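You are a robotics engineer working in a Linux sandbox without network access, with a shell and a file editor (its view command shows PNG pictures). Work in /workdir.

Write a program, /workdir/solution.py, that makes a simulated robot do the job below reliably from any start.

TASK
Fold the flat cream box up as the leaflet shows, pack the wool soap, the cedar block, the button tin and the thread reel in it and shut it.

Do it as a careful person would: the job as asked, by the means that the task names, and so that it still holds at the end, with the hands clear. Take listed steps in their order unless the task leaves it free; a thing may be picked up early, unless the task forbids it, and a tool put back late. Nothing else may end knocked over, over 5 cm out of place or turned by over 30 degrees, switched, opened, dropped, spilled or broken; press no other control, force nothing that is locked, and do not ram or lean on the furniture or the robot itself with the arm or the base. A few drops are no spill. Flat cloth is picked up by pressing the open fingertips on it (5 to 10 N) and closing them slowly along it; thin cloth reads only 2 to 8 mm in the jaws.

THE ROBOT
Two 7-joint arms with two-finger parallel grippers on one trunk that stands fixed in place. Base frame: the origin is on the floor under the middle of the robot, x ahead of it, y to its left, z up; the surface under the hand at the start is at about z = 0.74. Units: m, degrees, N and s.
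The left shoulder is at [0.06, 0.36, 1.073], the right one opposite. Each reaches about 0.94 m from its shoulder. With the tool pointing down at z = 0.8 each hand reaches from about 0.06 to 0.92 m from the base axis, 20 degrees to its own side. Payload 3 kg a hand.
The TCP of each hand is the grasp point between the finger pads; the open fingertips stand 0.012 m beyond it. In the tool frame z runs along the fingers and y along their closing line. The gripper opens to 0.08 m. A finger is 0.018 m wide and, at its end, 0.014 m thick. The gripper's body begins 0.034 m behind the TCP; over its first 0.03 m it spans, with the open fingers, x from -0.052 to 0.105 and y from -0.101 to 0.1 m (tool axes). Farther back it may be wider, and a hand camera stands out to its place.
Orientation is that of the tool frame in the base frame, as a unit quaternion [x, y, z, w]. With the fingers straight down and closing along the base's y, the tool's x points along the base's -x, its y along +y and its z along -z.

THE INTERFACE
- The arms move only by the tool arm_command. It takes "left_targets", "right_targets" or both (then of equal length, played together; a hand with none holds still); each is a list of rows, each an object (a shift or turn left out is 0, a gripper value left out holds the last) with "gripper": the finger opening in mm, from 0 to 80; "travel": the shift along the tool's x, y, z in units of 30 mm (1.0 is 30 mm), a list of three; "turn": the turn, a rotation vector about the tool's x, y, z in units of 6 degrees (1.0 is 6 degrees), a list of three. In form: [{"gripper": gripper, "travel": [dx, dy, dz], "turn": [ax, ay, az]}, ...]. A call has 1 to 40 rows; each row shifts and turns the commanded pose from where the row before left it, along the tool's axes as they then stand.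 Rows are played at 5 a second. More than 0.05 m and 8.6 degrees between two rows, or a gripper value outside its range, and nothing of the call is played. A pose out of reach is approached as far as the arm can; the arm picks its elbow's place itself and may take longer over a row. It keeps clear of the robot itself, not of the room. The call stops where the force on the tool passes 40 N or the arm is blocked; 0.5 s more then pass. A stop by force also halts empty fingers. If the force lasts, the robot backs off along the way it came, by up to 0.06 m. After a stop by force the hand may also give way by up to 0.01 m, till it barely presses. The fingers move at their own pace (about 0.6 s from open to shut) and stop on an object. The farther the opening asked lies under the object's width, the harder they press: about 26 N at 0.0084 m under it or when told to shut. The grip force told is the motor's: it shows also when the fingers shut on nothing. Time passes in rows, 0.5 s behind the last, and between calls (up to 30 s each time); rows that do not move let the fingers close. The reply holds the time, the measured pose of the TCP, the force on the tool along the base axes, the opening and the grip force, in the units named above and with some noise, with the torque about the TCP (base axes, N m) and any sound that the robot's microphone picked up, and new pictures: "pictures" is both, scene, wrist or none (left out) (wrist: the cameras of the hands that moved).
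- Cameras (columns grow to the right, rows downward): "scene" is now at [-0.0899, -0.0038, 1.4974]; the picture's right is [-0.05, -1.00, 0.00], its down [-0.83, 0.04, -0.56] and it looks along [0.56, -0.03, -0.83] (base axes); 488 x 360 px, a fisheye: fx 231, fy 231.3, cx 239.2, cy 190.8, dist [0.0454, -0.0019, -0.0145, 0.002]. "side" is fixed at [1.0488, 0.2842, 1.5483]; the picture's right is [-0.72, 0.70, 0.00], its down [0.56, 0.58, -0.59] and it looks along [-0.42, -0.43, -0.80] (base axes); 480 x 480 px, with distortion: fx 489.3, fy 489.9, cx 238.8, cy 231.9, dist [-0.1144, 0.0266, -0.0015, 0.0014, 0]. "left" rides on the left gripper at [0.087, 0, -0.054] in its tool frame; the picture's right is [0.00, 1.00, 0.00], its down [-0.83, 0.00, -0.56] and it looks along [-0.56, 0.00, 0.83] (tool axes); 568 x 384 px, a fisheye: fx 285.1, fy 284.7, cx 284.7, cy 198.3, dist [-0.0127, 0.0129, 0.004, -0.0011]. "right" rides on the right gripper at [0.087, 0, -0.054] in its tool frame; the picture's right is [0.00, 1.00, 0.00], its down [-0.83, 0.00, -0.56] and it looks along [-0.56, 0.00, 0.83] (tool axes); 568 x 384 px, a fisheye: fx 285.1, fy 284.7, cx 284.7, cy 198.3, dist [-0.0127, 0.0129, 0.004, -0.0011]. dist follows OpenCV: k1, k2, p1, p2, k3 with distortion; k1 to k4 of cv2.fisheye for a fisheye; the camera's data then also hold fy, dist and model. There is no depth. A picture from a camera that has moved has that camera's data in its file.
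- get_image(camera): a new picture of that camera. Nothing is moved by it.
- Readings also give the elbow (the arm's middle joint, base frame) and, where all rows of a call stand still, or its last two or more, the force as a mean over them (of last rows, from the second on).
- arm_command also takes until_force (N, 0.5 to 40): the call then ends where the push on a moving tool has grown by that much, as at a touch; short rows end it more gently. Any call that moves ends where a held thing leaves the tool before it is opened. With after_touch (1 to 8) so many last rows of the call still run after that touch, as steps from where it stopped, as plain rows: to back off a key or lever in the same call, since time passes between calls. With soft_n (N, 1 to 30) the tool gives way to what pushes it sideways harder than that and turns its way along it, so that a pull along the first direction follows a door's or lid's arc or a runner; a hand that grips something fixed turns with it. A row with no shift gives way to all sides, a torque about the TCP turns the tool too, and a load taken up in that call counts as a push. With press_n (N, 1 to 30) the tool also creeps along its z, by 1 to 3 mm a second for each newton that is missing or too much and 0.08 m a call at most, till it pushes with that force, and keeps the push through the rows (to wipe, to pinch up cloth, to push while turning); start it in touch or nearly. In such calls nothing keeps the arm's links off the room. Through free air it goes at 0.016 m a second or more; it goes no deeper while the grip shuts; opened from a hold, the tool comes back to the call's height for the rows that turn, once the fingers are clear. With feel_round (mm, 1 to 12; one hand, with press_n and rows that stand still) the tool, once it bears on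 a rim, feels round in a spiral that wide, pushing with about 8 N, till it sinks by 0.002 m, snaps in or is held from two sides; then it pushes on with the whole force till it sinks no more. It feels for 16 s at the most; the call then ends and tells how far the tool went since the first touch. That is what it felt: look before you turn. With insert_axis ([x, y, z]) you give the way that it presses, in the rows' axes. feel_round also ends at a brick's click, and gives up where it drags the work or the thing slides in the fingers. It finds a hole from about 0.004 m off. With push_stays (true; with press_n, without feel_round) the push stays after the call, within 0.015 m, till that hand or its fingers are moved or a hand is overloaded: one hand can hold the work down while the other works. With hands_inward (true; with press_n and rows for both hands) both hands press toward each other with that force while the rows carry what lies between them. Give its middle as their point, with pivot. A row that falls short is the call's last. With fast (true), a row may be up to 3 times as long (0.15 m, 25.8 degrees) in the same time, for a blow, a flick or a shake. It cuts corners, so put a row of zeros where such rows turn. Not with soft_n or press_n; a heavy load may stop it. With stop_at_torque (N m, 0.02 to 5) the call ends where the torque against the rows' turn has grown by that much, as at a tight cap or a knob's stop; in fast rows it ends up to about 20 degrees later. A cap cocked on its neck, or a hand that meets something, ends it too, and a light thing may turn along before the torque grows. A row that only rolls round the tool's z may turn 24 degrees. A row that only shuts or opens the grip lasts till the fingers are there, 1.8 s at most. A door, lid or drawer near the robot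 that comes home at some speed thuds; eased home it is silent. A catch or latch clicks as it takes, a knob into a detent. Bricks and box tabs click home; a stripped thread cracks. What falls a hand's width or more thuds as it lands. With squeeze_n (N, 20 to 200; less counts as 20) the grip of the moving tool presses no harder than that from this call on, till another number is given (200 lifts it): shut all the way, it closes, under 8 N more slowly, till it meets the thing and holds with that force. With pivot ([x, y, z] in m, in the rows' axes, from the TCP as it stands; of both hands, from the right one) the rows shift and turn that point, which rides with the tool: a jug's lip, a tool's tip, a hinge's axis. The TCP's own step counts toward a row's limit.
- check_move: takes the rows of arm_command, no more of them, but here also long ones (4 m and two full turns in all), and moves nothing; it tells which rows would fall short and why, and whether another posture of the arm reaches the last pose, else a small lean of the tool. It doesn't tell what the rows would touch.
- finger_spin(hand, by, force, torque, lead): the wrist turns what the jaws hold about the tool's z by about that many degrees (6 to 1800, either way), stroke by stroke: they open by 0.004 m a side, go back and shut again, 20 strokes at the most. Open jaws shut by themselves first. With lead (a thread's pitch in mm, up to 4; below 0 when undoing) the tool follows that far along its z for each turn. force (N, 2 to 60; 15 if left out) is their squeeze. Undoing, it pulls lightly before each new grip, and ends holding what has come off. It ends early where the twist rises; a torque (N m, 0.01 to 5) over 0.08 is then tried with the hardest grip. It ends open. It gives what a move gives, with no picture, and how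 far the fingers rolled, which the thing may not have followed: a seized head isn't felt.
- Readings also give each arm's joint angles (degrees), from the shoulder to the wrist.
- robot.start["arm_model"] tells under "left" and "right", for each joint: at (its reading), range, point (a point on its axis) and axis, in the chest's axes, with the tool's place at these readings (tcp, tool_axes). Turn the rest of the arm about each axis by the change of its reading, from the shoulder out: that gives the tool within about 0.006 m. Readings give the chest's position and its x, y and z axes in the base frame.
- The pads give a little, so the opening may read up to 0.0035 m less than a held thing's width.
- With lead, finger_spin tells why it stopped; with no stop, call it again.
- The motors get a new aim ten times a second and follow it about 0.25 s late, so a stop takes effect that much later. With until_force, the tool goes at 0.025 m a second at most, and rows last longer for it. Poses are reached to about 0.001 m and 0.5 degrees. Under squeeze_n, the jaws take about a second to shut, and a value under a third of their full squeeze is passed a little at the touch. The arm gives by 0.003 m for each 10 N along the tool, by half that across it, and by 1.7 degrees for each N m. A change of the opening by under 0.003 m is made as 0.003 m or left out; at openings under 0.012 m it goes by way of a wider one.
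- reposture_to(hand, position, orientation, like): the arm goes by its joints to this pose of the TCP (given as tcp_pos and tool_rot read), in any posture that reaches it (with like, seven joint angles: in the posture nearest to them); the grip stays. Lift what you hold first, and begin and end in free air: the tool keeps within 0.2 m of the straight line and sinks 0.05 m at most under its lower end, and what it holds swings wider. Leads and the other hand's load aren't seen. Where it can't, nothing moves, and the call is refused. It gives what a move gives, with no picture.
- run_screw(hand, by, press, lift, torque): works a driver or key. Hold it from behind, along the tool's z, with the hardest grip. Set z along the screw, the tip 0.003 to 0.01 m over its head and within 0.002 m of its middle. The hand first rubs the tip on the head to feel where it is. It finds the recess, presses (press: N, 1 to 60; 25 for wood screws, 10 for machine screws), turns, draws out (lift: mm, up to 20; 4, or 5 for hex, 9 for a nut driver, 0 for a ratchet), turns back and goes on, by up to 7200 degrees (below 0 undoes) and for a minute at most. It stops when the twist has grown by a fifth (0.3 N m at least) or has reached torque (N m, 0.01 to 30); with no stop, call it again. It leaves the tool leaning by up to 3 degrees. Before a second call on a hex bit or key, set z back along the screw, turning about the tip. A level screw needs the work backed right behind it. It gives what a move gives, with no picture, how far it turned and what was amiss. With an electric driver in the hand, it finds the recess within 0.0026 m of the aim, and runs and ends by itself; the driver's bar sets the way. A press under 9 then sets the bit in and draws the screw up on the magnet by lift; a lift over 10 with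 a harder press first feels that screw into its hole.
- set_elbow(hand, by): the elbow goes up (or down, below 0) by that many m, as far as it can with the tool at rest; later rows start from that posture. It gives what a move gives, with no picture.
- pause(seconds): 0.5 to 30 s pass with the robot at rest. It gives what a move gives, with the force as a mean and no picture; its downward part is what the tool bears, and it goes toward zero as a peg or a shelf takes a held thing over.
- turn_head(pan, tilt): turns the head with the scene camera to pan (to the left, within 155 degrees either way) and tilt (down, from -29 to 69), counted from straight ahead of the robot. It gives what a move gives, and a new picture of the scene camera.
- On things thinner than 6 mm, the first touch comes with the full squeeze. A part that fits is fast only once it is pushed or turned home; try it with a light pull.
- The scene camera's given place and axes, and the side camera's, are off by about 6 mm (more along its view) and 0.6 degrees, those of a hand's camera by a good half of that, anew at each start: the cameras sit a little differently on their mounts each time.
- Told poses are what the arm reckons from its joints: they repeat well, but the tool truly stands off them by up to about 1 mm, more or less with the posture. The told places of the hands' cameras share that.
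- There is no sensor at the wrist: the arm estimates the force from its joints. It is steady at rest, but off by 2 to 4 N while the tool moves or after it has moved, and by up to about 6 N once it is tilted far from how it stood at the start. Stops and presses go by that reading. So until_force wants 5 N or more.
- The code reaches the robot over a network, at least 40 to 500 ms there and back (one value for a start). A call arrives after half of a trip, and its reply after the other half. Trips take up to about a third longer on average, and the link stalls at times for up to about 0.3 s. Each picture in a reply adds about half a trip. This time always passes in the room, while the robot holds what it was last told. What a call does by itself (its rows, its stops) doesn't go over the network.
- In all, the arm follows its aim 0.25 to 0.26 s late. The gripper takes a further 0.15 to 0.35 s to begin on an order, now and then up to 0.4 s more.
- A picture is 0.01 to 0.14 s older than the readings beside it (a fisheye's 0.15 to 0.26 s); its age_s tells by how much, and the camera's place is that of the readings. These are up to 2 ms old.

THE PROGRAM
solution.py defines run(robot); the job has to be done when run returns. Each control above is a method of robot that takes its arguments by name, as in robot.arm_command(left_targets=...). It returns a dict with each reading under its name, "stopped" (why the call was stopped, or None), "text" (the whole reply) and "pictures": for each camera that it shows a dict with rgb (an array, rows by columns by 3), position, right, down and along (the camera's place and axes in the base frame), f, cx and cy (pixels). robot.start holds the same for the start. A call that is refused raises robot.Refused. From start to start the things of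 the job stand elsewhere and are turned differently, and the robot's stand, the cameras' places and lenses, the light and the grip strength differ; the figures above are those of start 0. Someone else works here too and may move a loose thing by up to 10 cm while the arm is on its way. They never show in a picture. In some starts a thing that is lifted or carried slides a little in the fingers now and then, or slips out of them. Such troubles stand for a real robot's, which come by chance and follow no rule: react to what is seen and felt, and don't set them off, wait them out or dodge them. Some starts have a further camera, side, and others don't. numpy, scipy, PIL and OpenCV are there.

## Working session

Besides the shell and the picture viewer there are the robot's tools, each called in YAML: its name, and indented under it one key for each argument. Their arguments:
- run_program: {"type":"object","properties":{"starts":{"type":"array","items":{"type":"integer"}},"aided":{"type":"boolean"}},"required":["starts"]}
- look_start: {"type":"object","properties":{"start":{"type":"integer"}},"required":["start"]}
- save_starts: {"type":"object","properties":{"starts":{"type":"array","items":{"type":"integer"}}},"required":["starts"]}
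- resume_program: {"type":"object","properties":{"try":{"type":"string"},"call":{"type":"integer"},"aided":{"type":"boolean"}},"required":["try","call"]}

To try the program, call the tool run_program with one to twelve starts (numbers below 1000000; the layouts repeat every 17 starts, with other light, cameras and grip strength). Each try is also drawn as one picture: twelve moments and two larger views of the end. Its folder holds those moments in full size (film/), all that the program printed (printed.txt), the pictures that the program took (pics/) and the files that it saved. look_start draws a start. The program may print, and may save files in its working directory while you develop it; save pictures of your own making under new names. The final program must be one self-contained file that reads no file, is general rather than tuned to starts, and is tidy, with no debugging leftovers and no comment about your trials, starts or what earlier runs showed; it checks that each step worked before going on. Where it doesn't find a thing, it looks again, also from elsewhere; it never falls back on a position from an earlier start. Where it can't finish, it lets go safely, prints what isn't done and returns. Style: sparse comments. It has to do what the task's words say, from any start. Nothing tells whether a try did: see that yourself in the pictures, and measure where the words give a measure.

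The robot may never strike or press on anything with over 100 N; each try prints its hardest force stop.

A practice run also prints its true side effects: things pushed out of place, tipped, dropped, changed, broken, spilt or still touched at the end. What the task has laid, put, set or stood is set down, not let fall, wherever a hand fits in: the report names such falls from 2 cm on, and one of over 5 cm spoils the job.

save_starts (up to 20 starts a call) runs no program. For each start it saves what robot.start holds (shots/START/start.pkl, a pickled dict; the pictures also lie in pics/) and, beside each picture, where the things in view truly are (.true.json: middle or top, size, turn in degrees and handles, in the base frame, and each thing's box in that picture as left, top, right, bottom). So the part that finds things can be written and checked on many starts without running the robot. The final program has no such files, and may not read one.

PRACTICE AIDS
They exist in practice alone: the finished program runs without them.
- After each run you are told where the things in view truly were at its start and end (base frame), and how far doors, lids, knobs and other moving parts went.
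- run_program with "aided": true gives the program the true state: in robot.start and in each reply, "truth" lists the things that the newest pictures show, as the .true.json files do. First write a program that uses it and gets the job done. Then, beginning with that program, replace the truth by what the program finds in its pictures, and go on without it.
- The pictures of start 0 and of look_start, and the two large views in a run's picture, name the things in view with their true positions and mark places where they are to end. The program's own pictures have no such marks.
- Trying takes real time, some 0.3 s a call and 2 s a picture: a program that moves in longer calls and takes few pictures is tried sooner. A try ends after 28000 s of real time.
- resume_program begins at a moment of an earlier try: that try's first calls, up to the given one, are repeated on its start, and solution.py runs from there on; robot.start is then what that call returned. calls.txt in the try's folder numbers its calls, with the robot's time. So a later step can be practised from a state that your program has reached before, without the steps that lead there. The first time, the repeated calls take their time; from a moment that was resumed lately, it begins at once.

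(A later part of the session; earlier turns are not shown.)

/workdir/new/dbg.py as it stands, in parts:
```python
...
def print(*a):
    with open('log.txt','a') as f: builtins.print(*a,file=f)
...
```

```bash
cd /workdir/new; ./lg 1 . 260; cd $(ls -dt ../runs/*|head -1); python3 - <<'E'
from PIL import Image
import glob
fs=sorted(glob.glob('pics/*left.png'))[-4:]; print(fs)
W=Image.new('RGB',(2*568,384))
for k,f in enumerate((fs[0],fs[-1])): W.paste(Image.open(f),(568*k,0))
W.save('/tmp/s.png')
E
```

```text
=== runs/104_start41
start [615.  130.7 807.6] [ 1.5  0.6 -0.2] 30.900000000000002 (array([  5. ,   0.3, -36.6]), 177.0, 94) [0.575, 0.118, 0.741]
True stopped in row 2 (left hand): the force on the tool changed by as much as was asked; the commanded pose now lies on the row's line, as far along as the tool got
down [615.3 130.6 807.4] [1.5 0.9 0.7] 30.900000000000002 (array([  4.7,  -0.6, -36.4]), 179.0, 93) [0.575, 0.118, 0.741]
True stopped in row 2 (left hand): the force on the tool changed by as much as was asked; the commanded pose now lies on the row's line, as far along as the tool got
down [614.9 130.5 807.3] [1.5 0.9 0.3] 30.900000000000002 (array([  4.1,  -0.5, -36.3]), -179.0, 92) [0.575, 0.118, 0.741]
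True stopped in row 2 (left hand): the force on the tool changed by as much as was asked; the commanded pose now lies on the row's line, as far along as the tool got
down [615.3 130.4 807.2] [1.8 0.2 0.3] 30.900000000000002 (array([  3.7,  -0.4, -37.2]), -173.0, 90) [0.575, 0.118, 0.741]
## exp call 326 t 606.8
00:07:34
['pics/366_left.png', 'pics/368_left.png', 'pics/370_left.png', 'pics/372_left.png']
```

View /tmp/s.png

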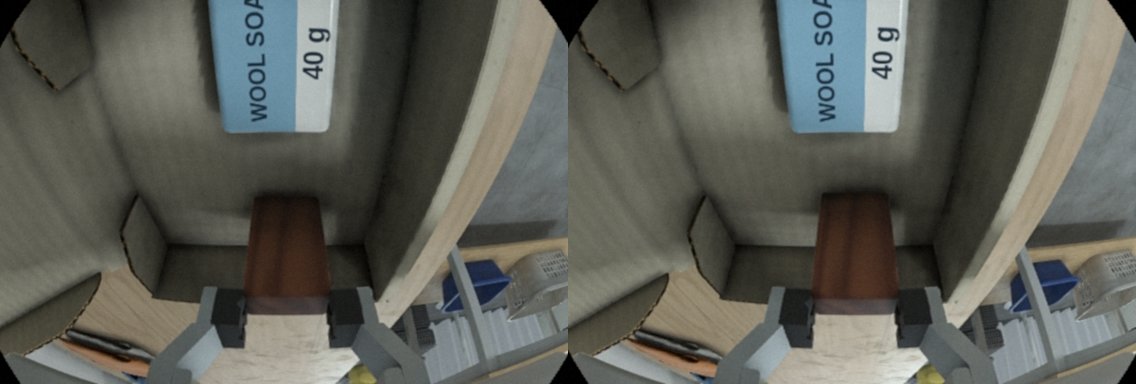

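```bash
cd /workdir/new && ls && wc -l p*.py && cat extra.py && cat bld && cat p0_math.py p1_arms.py
```

```text
bld
c1.py
c2.py
c3.py
c4.py
c5.py
chk_col.py
dbg.py
ed.py
extra.py
lg
mk
o1.py
o2.py
o3.py
o4.py
o5.py
o6.py
o7.py
off.py
p0_math.py
p1_arms.py
p2_model.py
p3_eyes.py
p4_find.py
p5_bench.py
p6_move.py
p7_fold.py
p8_shut.py
r1.py
sm
t1.py
vt.py
   68 p0_math.py
  192 p1_arms.py
  130 p2_model.py
  164 p3_eyes.py
  201 p4_find.py
  189 p5_bench.py
  212 p6_move.py
  315 p7_fold.py
  175 p8_shut.py
 1646 total
STAGES=[s for _,s in STEPS]
def exp(b):
    a=b.arms
    def p(t):
        b.robot.get_image(camera='left'); T=b.robot.fresh.get('cedar block'); print(t,a.pose('left')[0],a.force('left'),a.opening('left'),T and (1000*vec(*T['centre'])-a.pose('left')[0],T['yaw'],T['tilt']), b.robot.fresh.get('flat cream box',{}).get('centre'))
    p('start')
    for k in range(3):
        r=a.go('left',(a.aim['left'][0]*(1,1,0)+760*Z,a.aim['left'][1]),step=5,until_force=8); print(r,a.reply['stopped']); p('down')
STAGES.append(exp)
#!/usr/bin/env python3
# bld [last]  |  bld RUN CALL first [last]
import sys,glob,zlib,base64,os,py_compile
os.chdir('/workdir/new'); a=sys.argv[1:]
s=''.join(open(f).read() for f in sorted(glob.glob('p[0-9]_*.py'))+['dbg.py']+glob.glob('extra.py'))
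if len(a)>=3:
    f=glob.glob(f'/workdir/runs/{a[0]}*/state_{a[1]}.pkl')[0]
    s+='SAVED=%r\ndef run(robot): drive(robot,STAGES,SAVED,%s,%r,%r)\n'%(base64.b64encode(zlib.compress(open(f,'rb').read())).decode(),a[1],a[2],a[3] if len(a)>3 else None)
else: s+='def run(robot): drive(robot,STAGES,last=%r)\n'%(a[0] if a else None)
open('../solution.py','w').write(s); py_compile.compile('../solution.py',doraise=True)
"""Folds the flat mailer box, packs four things into it and shuts it.

Lengths are in mm and angles in degrees. A pose is (position, rotation matrix).
The box frame lies under the middle of the box's floor, with y toward the lid.
"""
import contextlib
import itertools
import re

import cv2
import numpy as np
from scipy.optimize import minimize
from scipy.spatial.transform import Rotation

X, Y, Z = np.eye(3)
HANDS = ('left', 'right')
OUTWARD = {'left': Y, 'right': -Y}


class Failed(Exception):
    """A step did not work; it may be tried again."""


class OutOfReach(Failed):
    pass


def vec(*parts):
    return np.array(parts, float)


def unit(v):
    return np.asarray(v, float) / np.linalg.norm(v)


def cs(deg):
    return vec(np.cos(np.radians(deg)), np.sin(np.radians(deg)))


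def wrap(deg, period=360):
    return (deg + period / 2) % period - period / 2


def rot(axis, deg):
    return cv2.Rodrigues(unit(axis) * np.radians(deg))[0]


def lean(toward, deg):
    return rot(np.cross(Z, toward), deg)


def upright(camera):
    """Tool axes with the fingers down and the hand's camera on the given side."""
    return np.column_stack([unit(camera), np.cross(-Z, unit(camera)), -Z])


def up(pose, height):
    return pose[0] + height * Z, pose[1]


def line(a, b, step, swing=8):
    """Poses from a to b, at most step mm and swing degrees apart; b may bring an opening."""
    turn = Rotation.from_matrix(a[1].T @ b[1]).as_rotvec()
    n = max(1, int(np.ceil(max(np.linalg.norm(b[0] - a[0]) / step, np.degrees(np.linalg.norm(turn)) / swing))))
    return [(a[0] + (b[0] - a[0]) * k / n, a[1] @ cv2.Rodrigues(turn * k / n)[0]) + (tuple(b[2:]) if k == 1 else ())
            for k in range(1, n + 1)]


# ---------------------------------------------------------------- arms

TIP = 12.0
FINGER = 12.8
JOINT_STIFFNESS = vec(4500, 4500, 3500, 3500, 2000, 2000, 2000)
CAMERA_PLACE = vec(87, 0, -54)
SHOULDER = {h: vec(60, 0, 1073) + 360 * OUTWARD[h] for h in HANDS}


def hand_blocks(opening):
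    """The hand as blocks in its tool frame: (block, axis, low or high)."""
    a = opening / 2
    return vec((-9, 9, a, a + 12, -6, 12), (-10.5, 10.5, a + 4, a + 26, -34, -6),
               (-9, 9, -a - 12, -a, -6, 12), (-10.5, 10.5, -a - 26, -a - 4, -34, -6),
               (-21, 21, -100, 100, -55, -34), (-31, 31, -104, 104, -100, -55), (-52, -28, -17, 17, -83, -45),
               (-42, 42, -42, 42, -290, -107), (-30, 30, -95, 95, -160, -107),
               (25, 75, -6, 6, -95, -68), (66, 109, -17, 17, -92, -50)).reshape(-1, 3, 2)


def hand_points(opening):
    grids = [np.meshgrid(*[np.linspace(lo, hi, max(2, int((hi - lo) / 12) + 1)) for lo, hi in block])
             for block in hand_blocks(opening)]
    return np.vstack([np.stack(grid, -1).reshape(-1, 3) for grid in grids])


def hand_gap(a, b):
    """Distance between two hands, each given as (position, rotation, opening)."""
    gaps = []
    for one, other in ((a, b), (b, a)):
        points = (hand_points(one[2]) @ one[1].T + one[0] - other[0]) @ other[1]
        blocks = hand_blocks(other[2])
        d = np.maximum(blocks[None, :, :, 0] - points[:, None], points[:, None] - blocks[None, :, :, 1])
        gaps.append((np.linalg.norm(np.maximum(d, 0), axis=2) + np.minimum(d.max(2), 0)).min())
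    return min(gaps)


def wrist_of(h, pose):
    """The top of the hand's axis, and the wrist joint beside it."""
    along = pose[1][:, 2]
    top = pose[0] - 207 * along
    arm = SHOULDER[h] - top
    return top, top + 88 * unit(arm - arm @ along * along)


def forearm_points(h, pose):
    """Points on the underside of the wrist and the forearm."""
    top, wrist = wrist_of(h, pose)
    back = unit(SHOULDER[h] - wrist)
    return [middle + aside * unit(np.cross(back, Z)) - 60 * Z for aside in (-85, -40, 0, 40, 85)
            for middle in [top] + [wrist + s * (back + 0.25 * Z) for s in (-40, 0, 45, 90, 140)]]


def leeway(poses):
    """How much room the arms have at these poses: short of their reach, and clear of each other."""
    wrists = {h: wrist_of(h, pose) for h, pose in poses.items()}
    room = []
    for h, (top, wrist) in wrists.items():
        room.append(712 - np.linalg.norm(SHOULDER[h] - wrist))
        for other in set(poses) - {h}:
            arm, apart = (SHOULDER[h] - top)[:2], (wrists[other][0] - top)[:2]
            room.append(np.linalg.norm(apart - np.clip(apart @ arm / (arm @ arm), 0, 1) * arm) - 160)
    return min(room)


def bearing(h, R):
    """How far the hand is turned from having its camera outward, away from the robot being negative."""
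    camera = R[:, 0]
    return np.degrees(np.arctan2(-camera[0], OUTWARD[h] @ camera))


class Arms:
    """Plays paths of base-frame poses and keeps track of what was commanded."""

    def __init__(self, robot):
        self.robot = robot
        self.reply = robot.start
        self.model = robot.start['arm_model']
        self.aim = {h: self.pose(h) for h in HANDS}

    def pose(self, h):
        return (1000 * vec(*self.reply[h + '_tcp_pos']), Rotation.from_quat(self.reply[h + '_tool_rot']).as_matrix())

    def opening(self, h):
        return 1000 * self.reply[h + '_opening']

    def force(self, h):
        return vec(*self.reply[h + '_force'])

    def lag(self, h):
        return self.pose(h)[0] - self.aim[h][0]

    def rows(self, h, poses):
        (p, R), rows = self.aim[h], []
        for q, Q, *opening in poses:
            rows.append({'travel': (R.T @ (q - p) / 30).tolist(),
                         'turn': (np.degrees(Rotation.from_matrix(R.T @ Q).as_rotvec()) / 6).tolist()})
            if opening:
                rows[-1]['gripper'] = float(np.clip(opening[0], 0, 80))
            p, R = q, Q
        return rows

    def path(self, h, way, step=40, start=None):
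        """Rows through the way's poses; wide turns go round by the side that the wrist allows."""
        poses, a = [], start or self.aim[h]
        for b in way:
            turns = bearing(h, a[1]), bearing(h, b[1])
            if np.ptp(turns) > 150:
                middle = (a[0] + b[0]) / 2, upright(rot(Z, np.mean(turns) * OUTWARD[h][1]) @ OUTWARD[h])
                poses += line(a, middle, step)
                a = middle
            poses += line(a, b, step)
            a = b
        return poses

    def check_gap(self, paths):
        n = len(next(iter(paths.values())))
        opening = {h: self.opening(h) for h in HANDS}
        for i in range(n):
            now = {h: paths[h][i] if h in paths else self.pose(h) for h in HANDS}
            opening.update({h: now[h][2] for h in HANDS if len(now[h]) > 2})
            if (n - 1 - i) % 2 == 0 and np.linalg.norm(now['left'][0] - now['right'][0]) < 260:
                if hand_gap(*[now[h][:2] + (opening[h],) for h in HANDS]) < -1:
                    raise Failed('the hands would meet')

    def play(self, paths, carrying=False, **options):
        """Plays both hands' rows together; tells whether it ended at a touch."""
        n = max(map(len, paths.values()))
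        paths = {h: poses + [poses[-1][:2]] * (n - len(poses)) for h, poses in paths.items()}
        self.check_gap(paths)
        done = 0
        while done < n:
            part = {h: poses[done:done + 40] for h, poses in paths.items()}
            self.reply = self.robot.arm_command(**{h + '_targets': self.rows(h, part[h]) for h in part}, **options)
            stop = self.reply['stopped']
            if not stop and 'out of reach' not in self.reply['text']:
                self.aim.update({h: part[h][-1][:2] for h in part})
                done += 40
                continue
            self.aim.update({h: self.pose(h) for h in (HANDS if stop else part)})
            if not stop:
                raise OutOfReach('a pose is out of reach')
            if 'until_force' in options:
                return True
            row = re.search(r'row (\d+)', stop)
            if carrying or not row or 'held thing' not in stop:
                raise Failed(stop)
            done += int(row.group(1))
            if done < n:
                rest = {h: line(self.aim[h], poses[done], 10) + poses[done + 1:] for h, poses in paths.items()}
                return self.play(rest, **options)
        return False

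    def go(self, h, *way, step=40, grip=None, **options):
        poses = self.path(h, way, step)
        if grip is not None:
            poses[0] = poses[0][:2] + (grip,)
        return self.play({h: poses}, **options)

    def both(self, ways, step=40, **options):
        return self.play({h: self.path(h, way, step) for h, way in ways.items()}, **options)

    def settle(self, hands):
        """In free air the hands are where they were sent; this takes out what adds up over many rows."""
        self.aim.update({h: (self.pose(h)[0], self.aim[h][1]) for h in hands})

    def wait(self, seconds):
        self.reply = self.robot.pause(seconds=seconds)

    def raise_elbows(self):
        """An elbow that has drifted to the side would swing wide in the next long move."""
        for h in HANDS:
            if 1000 * OUTWARD[h] @ self.reply[h + '_elbow'] > 372:
                self.reply = self.robot.set_elbow(hand=h, by=0.05)

    def jacobian(self, h):
        model, R, t, axes, points = self.model[h], np.eye(3), np.zeros(3), [], []
        for axis, point, turn in zip(model['axis'], model['point'], vec(*self.reply[h + '_joint angles']) - model['at']):
            axes.append(R @ axis)
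            points.append(R @ point + t)
            S = rot(axes[-1], turn)
            R, t = S @ R, S @ (t - points[-1]) + points[-1]
        tcp = R @ model['tcp'] + t
        return np.array([np.r_[np.cross(a, tcp - p), a] for a, p in zip(axes, points)]).T

    def loaded(self, h, pose, force):
        """The pose to command so that the tool stands at pose while force acts on it."""
        (p, R), J = pose[:2], self.jacobian(h)
        give = J @ (J[:3].T @ force / JOINT_STIFFNESS)
        flex = R @ (vec(0.15, 0.15, 0.3) * (R.T @ force))
        return (p - 1000 * give[:3] - flex, cv2.Rodrigues(-give[3:])[0] @ R) + tuple(pose[2:])
```

```bash
cd /workdir/new && cat p5_bench.py p6_move.py
```

```text
# ---------------------------------------------------------------- looking

CAMERAS = ('scene',) + HANDS
PLACE_DOUBT = {'x': 20, 'y': 20, 'yaw': 6}
MOUNT_DOUBT = {(camera, k): doubt * (1.7 if camera == 'scene' else 1)
               for camera in CAMERAS for k, doubt in enumerate((4, 4, 6, 0.4, 0.4, 0.4))}
CAMERA_AXIS = vec(-0.5631, 0, 0.8264)
IDLE = {h: (vec(600, 0, 1100) + 350 * OUTWARD[h], upright(OUTWARD[h])) for h in HANDS}
WIDE_FIT = (8, 6, 5, 4, 3, 2, 1.5, 1, 1)


class Bench:
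    """What is known of the table and of all that is on it, and the looks that keep it up to date."""

    def __init__(self, robot):
        self.robot, self.arms = robot, Arms(robot)
        self.fixes = {camera: np.zeros(6) for camera in CAMERAS}
        self.woods = {camera: np.zeros(3) for camera in CAMERAS}
        self.things = make_things()
        self.box, self.table, self.focus = Box((620, -20, 740), 180), None, None

    @property
    def front(self):
        """The hand on the side of the box's front wall."""
        return 'left' if self.box.axes[1, 1] < 0 else 'right'

    @property
    def back(self):
        return HANDS[self.front == 'left']

    def side(self, h):
        return -Y if h == self.front else Y

    def solids(self, but=None):
        return [thing.solid() for thing in self.things if thing.place is not None and thing is not but]

    def pictures(self, cameras):
        hands = [self.arms.pose(h) + (self.arms.opening(h),) for h in HANDS]
        return [View(camera, self.robot.get_image(camera=camera)['pictures'][camera], hands,
                     self.fixes[camera], self.woods[camera]) for camera in cameras]

    def ceiling(self):
        return max(self.box.origin[2] + 150, max(corners[:, 2].max() for corners in self.box.corners()) + 50)

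    def fly(self, goals):
        """Takes the open hands up clear of the work, over, and down to their goals; round by the sides if need be."""
        def rises():
            return {h: max(ceiling - arms.aim[h][0][2], 0) for h in HANDS}

        arms, ceiling = self.arms, self.ceiling()
        ways = {h: [up(goal, max(ceiling - goal[0][2], 0)) + (80,), goal, goal] for h, goal in goals.items()}
        try:
            if max(rises().values()) > 1:
                arms.both({h: [up(arms.aim[h], rise)] for h, rise in rises().items()}, step=25)
            arms.both(ways)
        except Failed:
            with contextlib.suppress(Failed):
                arms.both({h: [up(arms.aim[h], max(rises().values()))] for h in HANDS}, step=15)
            with contextlib.suppress(Failed):
                arms.both({h: [IDLE[h]] for h in HANDS}, step=25)
            arms.both(ways)
        arms.settle(HANDS)

    def overview(self, attempt=0):
        x, y, z = ((590, 230, 1090), (500, 330, 1090), (680, 170, 1050))[attempt % 3]
        self.fly({h: (vec(x, 0, z) + y * OUTWARD[h], upright(OUTWARD[h])) for h in HANDS})
        self.robot.turn_head(pan=-3, tilt=52)
        return self.pictures(CAMERAS)

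    def find_box(self, yaws, least=0.55):
        for attempt in range(3):
            views = self.overview(attempt)
            for guess in box_guesses(views[0], self.box, yaws):
                for view in views[1:]:
                    box = fit_box([view], box_guesses(view, guess, [guess.yaw], 40)[0], PLACE_DOUBT, WIDE_FIT)
                    if agreement([view], box) > least:
                        self.box = box
                        return views
        raise Failed('the box is not to be seen')

    def find_thing(self, thing, views=None):
        near = np.linalg.norm(GRID[..., :2] - self.box.origin[:2], axis=2) < 520
        for attempt in range(3):
            views = views if views and not attempt else self.overview(attempt)
            place, yaw, quality = thing.search(views, self.box.origin[2], self.table.top if self.table else near)
            if quality > thing.sure:
                thing.place, thing.yaw = place, yaw
                return
        raise Failed('the %s is not to be seen' % thing.name)

    def survey(self):
        for _ in range(3):
            for fix in self.fixes.values():
                fix[:] = 0
            views = self.find_box(range(0, 360, 3))
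            for view in views:
                view.fix[:3] = view.told @ (self.box.origin - box_guesses(view, self.box, [self.box.yaw], 40)[0].origin)
            self.box = fit_box(views, self.box, {**PLACE_DOUBT, **MOUNT_DOUBT}, WIDE_FIT)
            for view in views:
                view.wood[:] = wood_tone(view, self.box)
            covered = distance_from(paint(self.box.corners())) < 10
            for thing in self.things:
                self.find_thing(thing, views)
                covered |= np.linalg.norm(GRID[..., :2] - thing.place[:2], axis=2) < thing.radius + 22
            self.table = Table(views[0], self.box, covered)
            if self.calibrate(views):
                return
        raise Failed('the views of the blank do not agree')

    def calibrate(self, views):
        """Finds how the cameras sit on their mounts from views of the blank; tells whether these agree."""
        middle = self.box.world(55 * Y)
        for turn, tilt, distance in ((90, -22, 250), (-90, 0, 260), (-90, -22, 230), (0, 14, 240), (0, -8, 280)):
            goals = {}
            for h, out in OUTWARD.items():
                camera = rot(Z, turn * out[1]) @ out
                R = lean(camera, tilt) @ upright(camera)
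                p = middle + (125 if turn else 70) * out - R @ (distance * CAMERA_AXIS + CAMERA_PLACE)
                goals[h] = p + out * max(0, 135 - 3 * min(tilt, 0) * (turn == 0) - (p - middle) @ out), R
            if leeway(goals) > 0 and min(self.clearance(h, [goals[h]], 80) for h in HANDS) > 15:
                self.fly(goals)
                views = views + self.pictures(HANDS)
        self.box = fit_box(views, self.box, {'z': 1.5, **PLACE_DOUBT, **MOUNT_DOUBT}, WIDE_FIT, self.solids())
        return min(agreement([view], self.box, self.solids()) for view in views) > 0.45

    def look(self, focus=0, creases=()):
        """Looks at the box from both ends, and measures where it is and how far the creases are folded."""
        def guesses():
            for shift in (0, -7, 7):
                yield self.box.but(shift * self.box.axes[:, 1])
            for view in views:
                yield box_guesses(view, self.box, yaws)[0]

        yaws = self.box.yaw + np.arange(-45, 46, 3)
        for least in (0.55, 0.42):
            middle = focus * Y + max(185, self.ceiling() - self.box.origin[2] + 10) * Z
            self.fly({h: self.box.pose(middle + 100 * self.side(h), upright(self.side(h)), 0 * Z) for h in HANDS})
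            self.arms.raise_elbows()
            views, best, box = self.pictures(HANDS), 0, None
            for guess in guesses():
                fit = self.measure(views, guess, dict(creases))
                best, box = max((best, box), (agreement(views, fit, self.solids()), fit), key=lambda pair: pair[0])
                if best > 0.58:
                    break
            if best > least:
                self.box, self.focus = box, focus
                return views
            self.find_box(yaws, 0.42)
        raise Failed('the box does not look as it should')

    def measure(self, views, box, creases):
        solids = self.solids()
        for name, (low, high) in creases.items():
            box = scan_crease(views, box, name, np.arange(low, high + 1, 3.0), solids)
        box = fit_box(views, box, PLACE_DOUBT, (8, 6, 4, 3, 2), solids)
        for name, (low, high) in creases.items():
            box = scan_crease(views, box, name, np.arange(low, high + 1, 3.0), solids)
        return fit_box(views, box, {**PLACE_DOUBT, **dict.fromkeys(creases, 5)}, (2.5, 2, 1.5, 1, 1), solids)

    def gap(self, points, but=None):
        """The least gap from the points to the leaflet, the things and the raised parts of the box."""
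        raised = [solid for solid, corners in zip(self.box.solids(), self.box.corners())
                  if corners[:, 2].max() > self.box.origin[2] + 8]
        return min([self.table.leaflet_gap(points).min()]
                   + [(points @ normals.T - limits).max(1).min() for normals, limits in raised + self.solids(but)])

    def clearance(self, h, poses, opening, but=None):
        hand = hand_points(opening)
        return self.gap(np.vstack([hand @ pose[1].T + pose[0] for pose in poses] + [forearm_points(h, pose) for pose in poses]), but)


def ease_off(bench, let_go=False):
    """Takes the weight off the fingers before the hands go anywhere."""
    arms = bench.arms
    with contextlib.suppress(Failed):
        if let_go:
            arms.both({h: [arms.aim[h] + (arms.opening(h) + 16,)] for h in HANDS})
        arms.both({h: [(arms.pose(h)[0] + 4 * Z, arms.aim[h][1])] for h in HANDS})


def attempt(bench, what, action, *arguments):
    try:
        action(*arguments)
        ease_off(bench)
    except Failed as trouble:
        print('%s: %s' % (what, trouble))
        ease_off(bench, let_go=True)


# ---------------------------------------------------------------- carrying things

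WORK_ZONES = ((163, -135, 230), (90, -235, 385))


class Grasp:
    """A way to hold a thing: the hand, its camera's bearing from the thing's length, and its lean."""

    def __init__(self, thing, h, turn, tilt):
        self.thing, self.hand, self.turn, self.tilt = thing, h, turn, tilt
        self.width = thing.size[int(abs(wrap(turn, 180)) < 45)]
        self.skew = 0 if thing.round else abs(wrap(turn, 90))
        self.opening = min(80, self.width + 22 + 0.6 * self.skew)

    def pose(self, place, yaw):
        camera = rot(Z, yaw + self.turn) @ X
        R = lean(camera, self.tilt) @ upright(camera)
        return place + (5 + np.abs(cs(self.tilt)) @ (8, 8.5)) * Z - 4 * R[:, 2], R

    def strain(self, pose):
        """How awkward a pose is for the arm."""
        room, turn = leeway({self.hand: pose}), bearing(self.hand, pose[1])
        reach = pose[0] - SHOULDER[self.hand]
        inward = np.degrees(np.arctan2(-reach @ OUTWARD[self.hand], reach[0]))
        if room < 6 or not -112 - min(inward, 30) < turn < 140:
            return np.inf
        return 0.4 * max(0, 45 - room) - 0.01 * room + 0.03 * abs(turn)


def find_route(bench, grasp, goal, yaw):
    """The lowest clear way for the held thing, as (place, yaw) pairs, or None."""
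    thing, box = grasp.thing, bench.box
    x, y, _ = box.local(thing.place)
    aside = np.sign(x) * max(abs(x), 175)
    for lift in (10, 28, 49):
        for vias in ([], [(x, 20)], [(aside, y), (aside, 20)]):
            level = (0, 0, box.origin[2] + lift)
            route = [(place * (1, 1, 0) + level, thing.yaw) for place in [thing.place] + [box.world((*via, 0)) for via in vias]]
            route.append((goal * (1, 1, 0) + level, yaw))
            poses = [grasp.pose(*stop) for stop in route]
            rows = bench.arms.path(grasp.hand, poses, 8, poses[0])
            body = (thing.corners(thing.yaw) + route[0][0] - poses[0][0]) @ poses[0][1]
            if (max(map(grasp.strain, poses)) < np.inf and bench.gap(np.vstack([body @ R.T + p for p, R in rows]), thing) > 4.5
                    and bench.clearance(grasp.hand, rows[::2], grasp.width, thing) > 6):
                return route


def rated_grasps(bench, thing, packing):
    """The grasps that the thing can be taken with where it lies, each with its cost."""
    turns = range(0, 180, 30) if thing.round else [0] if packing else (0, 15, 30, 72, 90, 108, 150, 165)
    tilts = (0, -10, -19, 10) + (() if packing else (-29, -38, -47, 19))
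    for h, turn, tilt in itertools.product(HANDS, np.r_[turns, np.add(turns, 180)], tilts):
        grasp = Grasp(thing, h, turn, tilt)
        start = grasp.pose(thing.place, thing.yaw)
        cost = grasp.strain(start) + abs(tilt) + 1.2 * grasp.skew + 0.3 * grasp.width
        cost += 12 * sum(start[1][:, 0] @ camera > 0.8 for camera in thing.snags)
        room = bench.clearance(h, [start], grasp.opening, thing) if cost < np.inf else 0
        if room > 2 and bench.clearance(h, [hover(start, 40), hover(start), up(hover(start), 60)], 80, thing) > 2:
            yield cost + 2 * max(0, 15 - room), grasp


def plan_carry(bench, thing, goals, cameras=None):
    """The easiest way to the first goal that has one; cameras tells, by hand, how the hand may face there."""
    grasps = list(rated_grasps(bench, thing, bool(cameras)))
    for goal in goals:
        options = []
        for cost, grasp in grasps:
            if cameras:
                yaws = [np.degrees(np.arctan2(c[1], c[0])) - grasp.turn for c in cameras[grasp.hand]]
            else:
                yaws = thing.yaw + vec(0, -30, 30, -60, 60)
            for yaw in yaws:
                askew = 0.03 * abs(wrap(yaw - thing.yaw)) + 0.25 * abs(wrap(yaw, 180)) * (not thing.round)
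                options.append((cost + askew + grasp.strain(grasp.pose(goal, yaw)), grasp, yaw))
        clear = ((grasp, yaw) for cost, grasp, yaw in sorted(options, key=lambda option: option[0]) if cost < np.inf
                 and bench.clearance(grasp.hand, [grasp.pose(goal, yaw)], 0 if cameras else grasp.opening, thing) > 2)
        for grasp, yaw in itertools.islice(clear, 6):
            route = find_route(bench, grasp, goal, yaw)
            if route:
                return goal, grasp, route


def hover(pose, distance=80):
    return pose[0] - distance * pose[1][:, 2], pose[1]


def sight(bench, thing, views, reach):
    """Finds a thing anew; tells whether it was about where it was expected."""
    solids = bench.solids(thing) + bench.box.solids()
    place, yaw, quality = thing.fit(views, thing.place, reach, solids)
    if quality < thing.sure:
        bench.find_thing(thing)
        return False
    same = np.linalg.norm(place - thing.place) < 14 and abs(wrap(yaw - thing.yaw, 180)) < 18
    thing.place, thing.yaw = place, thing.yaw + wrap(yaw - thing.yaw, 180)
    return same


def carry(bench, thing, goal, grasp, route):
    """Takes a thing to goal; on any mishap it only finds out where the thing then is."""
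    arms, h, yaw = bench.arms, grasp.hand, route[-1][1]
    bench.fly({**IDLE, h: hover(grasp.pose(thing.place, thing.yaw))})
    thing.snags.append(arms.aim[h][1][:, 0])
    if not sight(bench, thing, bench.pictures([h]), 110):
        return
    start, end = grasp.pose(thing.place, thing.yaw), grasp.pose(goal, yaw)
    arms.go(h, hover(start, 32), step=15, grip=grasp.opening)
    if arms.go(h, start, step=5, until_force=12):
        arms.go(h, hover(start), step=15)
        return
    arms.go(h, start, grip=0)
    try:
        if arms.opening(h) < 12:
            raise Failed('nothing in the fingers')
        way = [grasp.pose(*stop) for stop in route[1:]]
        arms.go(h, up(start, way[0][0][2] - start[0][2]), step=10, carrying=True)
        arms.go(h, *way, step=22, carrying=True)
        arms.go(h, up(end, -1), step=5, until_force=8, carrying=True)
        thing.place, thing.yaw, thing.snags = goal, yaw, []
    except Failed as trouble:
        print('%s: %s' % (thing.name, trouble))
        thing.place = arms.pose(h)[0] * (1, 1, 0) + goal * Z
    arms.go(h, arms.aim[h], grip=max(arms.opening(h), grasp.width) + 8)
    arms.go(h, hover(arms.aim[h]), step=14)
    arms.go(h, arms.aim[h], grip=80)
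    sight(bench, thing, bench.pictures([h]), 60)


def zone(box, half_width, low, high):
    return box.world([(x, y, 0) for x in (-half_width, half_width) for y in (low, high)])


def set_aside(bench, thing, blocked, wanted):
    """Takes a thing to the free spot of the table that lies nearest to wanted."""
    table, xy = bench.table, GRID[..., :2]
    free = (blocked > thing.radius + 6) & (distance_from(~table.top) > 28) & (table.free > 60)
    free &= xy[..., 1] > table.foot(xy[..., 0]) + 80
    free &= np.minimum(*[np.linalg.norm(xy - SHOULDER[h][:2], axis=2) for h in HANDS]) < 830
    for other in bench.things:
        free &= (other is thing) | (np.linalg.norm(xy - other.place[:2], axis=2) > thing.radius + other.radius + 32)
    spots = []
    for near in [wanted] * 5 + [thing.place] * 4:
        if free.any():
            spots.append(GRID[free][np.linalg.norm(xy[free] - near[:2], axis=1).argmin()] + bench.box.origin * Z)
            free &= np.linalg.norm(xy - spots[-1][:2], axis=2) > 40
    plan = plan_carry(bench, thing, spots)
    if not plan:
        raise Failed('there is no way to move the ' + thing.name)
    carry(bench, thing, *plan)


def work_place(bench):
    """Where the blank should lie for both hands to get at all its edges."""
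    table, x = bench.table, np.clip(bench.table.near + 232, 570, 630)
    if bench.front == 'left':
        yaw, wanted, low, high = 180, 55, table.foot(x - 60) + 397, table.left - 85
    else:
        yaw, wanted, low, high = 0, -55, table.foot(x) + 275, table.left - 160
    y = np.clip(wanted, low, high) if low < high else max(high, low - 8)
    return bench.box.but((vec(x, y, 0) - bench.box.origin) * (1, 1, 0), wrap(yaw - bench.box.yaw))


def slide_path(box, goal):
    n = int(max(np.linalg.norm(goal.origin - box.origin) / 8, abs(goal.yaw - box.yaw) / 2)) + 1
    return [box.but((goal.origin - box.origin) * k / n, (goal.yaw - box.yaw) * k / n) for k in range(n + 1)]


def clear_way(bench):
    """Moves the things out of the blank's way to its work place, and out of the hands' way there."""
    goal = work_place(bench)
    swept = [corners for box in slide_path(bench.box, goal) for corners in box.corners()]
    blocked = distance_from(paint(swept + [zone(goal, *limits) for limits in WORK_ZONES]))
    for moves in range(16):
        in_way = [thing for thing in bench.things if blocked[tuple(cell_of(thing.place))] < thing.radius - 3]
        if not in_way:
            return moves
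        attempt(bench, 'clearing the way', set_aside, bench, in_way[0], blocked, in_way[0].place)
    raise Failed('the things could not be moved out of the way')


def slide_blank(bench, goal):
    """Slides the blank under the fingertips of both hands, which also feel the table's height."""
    arms, force = bench.arms, 18
    spots = {bench.front: vec(0, -40, CARD), bench.back: vec(0, 160, CARD)}

    def press(h, box):
        return box.pose(spots[h], upright(bench.side(h)))

    bench.fly({h: up(press(h, bench.box), 25) for h in HANDS})
    arms.both({h: [arms.loaded(h, press(h, bench.box), force * Z)] * 3 for h in HANDS}, step=3)
    height = np.mean([arms.pose(h)[0][2] for h in HANDS]) - TIP - CARD
    bench.box.origin[2] = goal.origin[2] = np.clip(height, bench.box.origin[2] - 2, bench.box.origin[2] + 2)
    path = slide_path(bench.box, goal)
    drag = {h: 0.4 * force * unit(press(h, bench.box)[0] - press(h, goal)[0]) for h in HANDS}
    arms.play({h: [arms.loaded(h, press(h, box), force * Z + drag[h]) for box in path] for h in HANDS})
    bench.box = goal


def arrange(bench):
    clear_way(bench)
    for _ in range(9):
        bench.look(55)
        goal = work_place(bench)
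        if clear_way(bench):
            continue
        off = np.abs(goal.origin - bench.box.origin)
        if off[0] < 8 and off[1] < 5 and abs(goal.yaw - bench.box.yaw) < 3:
            return
        attempt(bench, 'sliding the blank', slide_blank, bench, goal)
    raise Failed('the blank does not slide to its work place')
```

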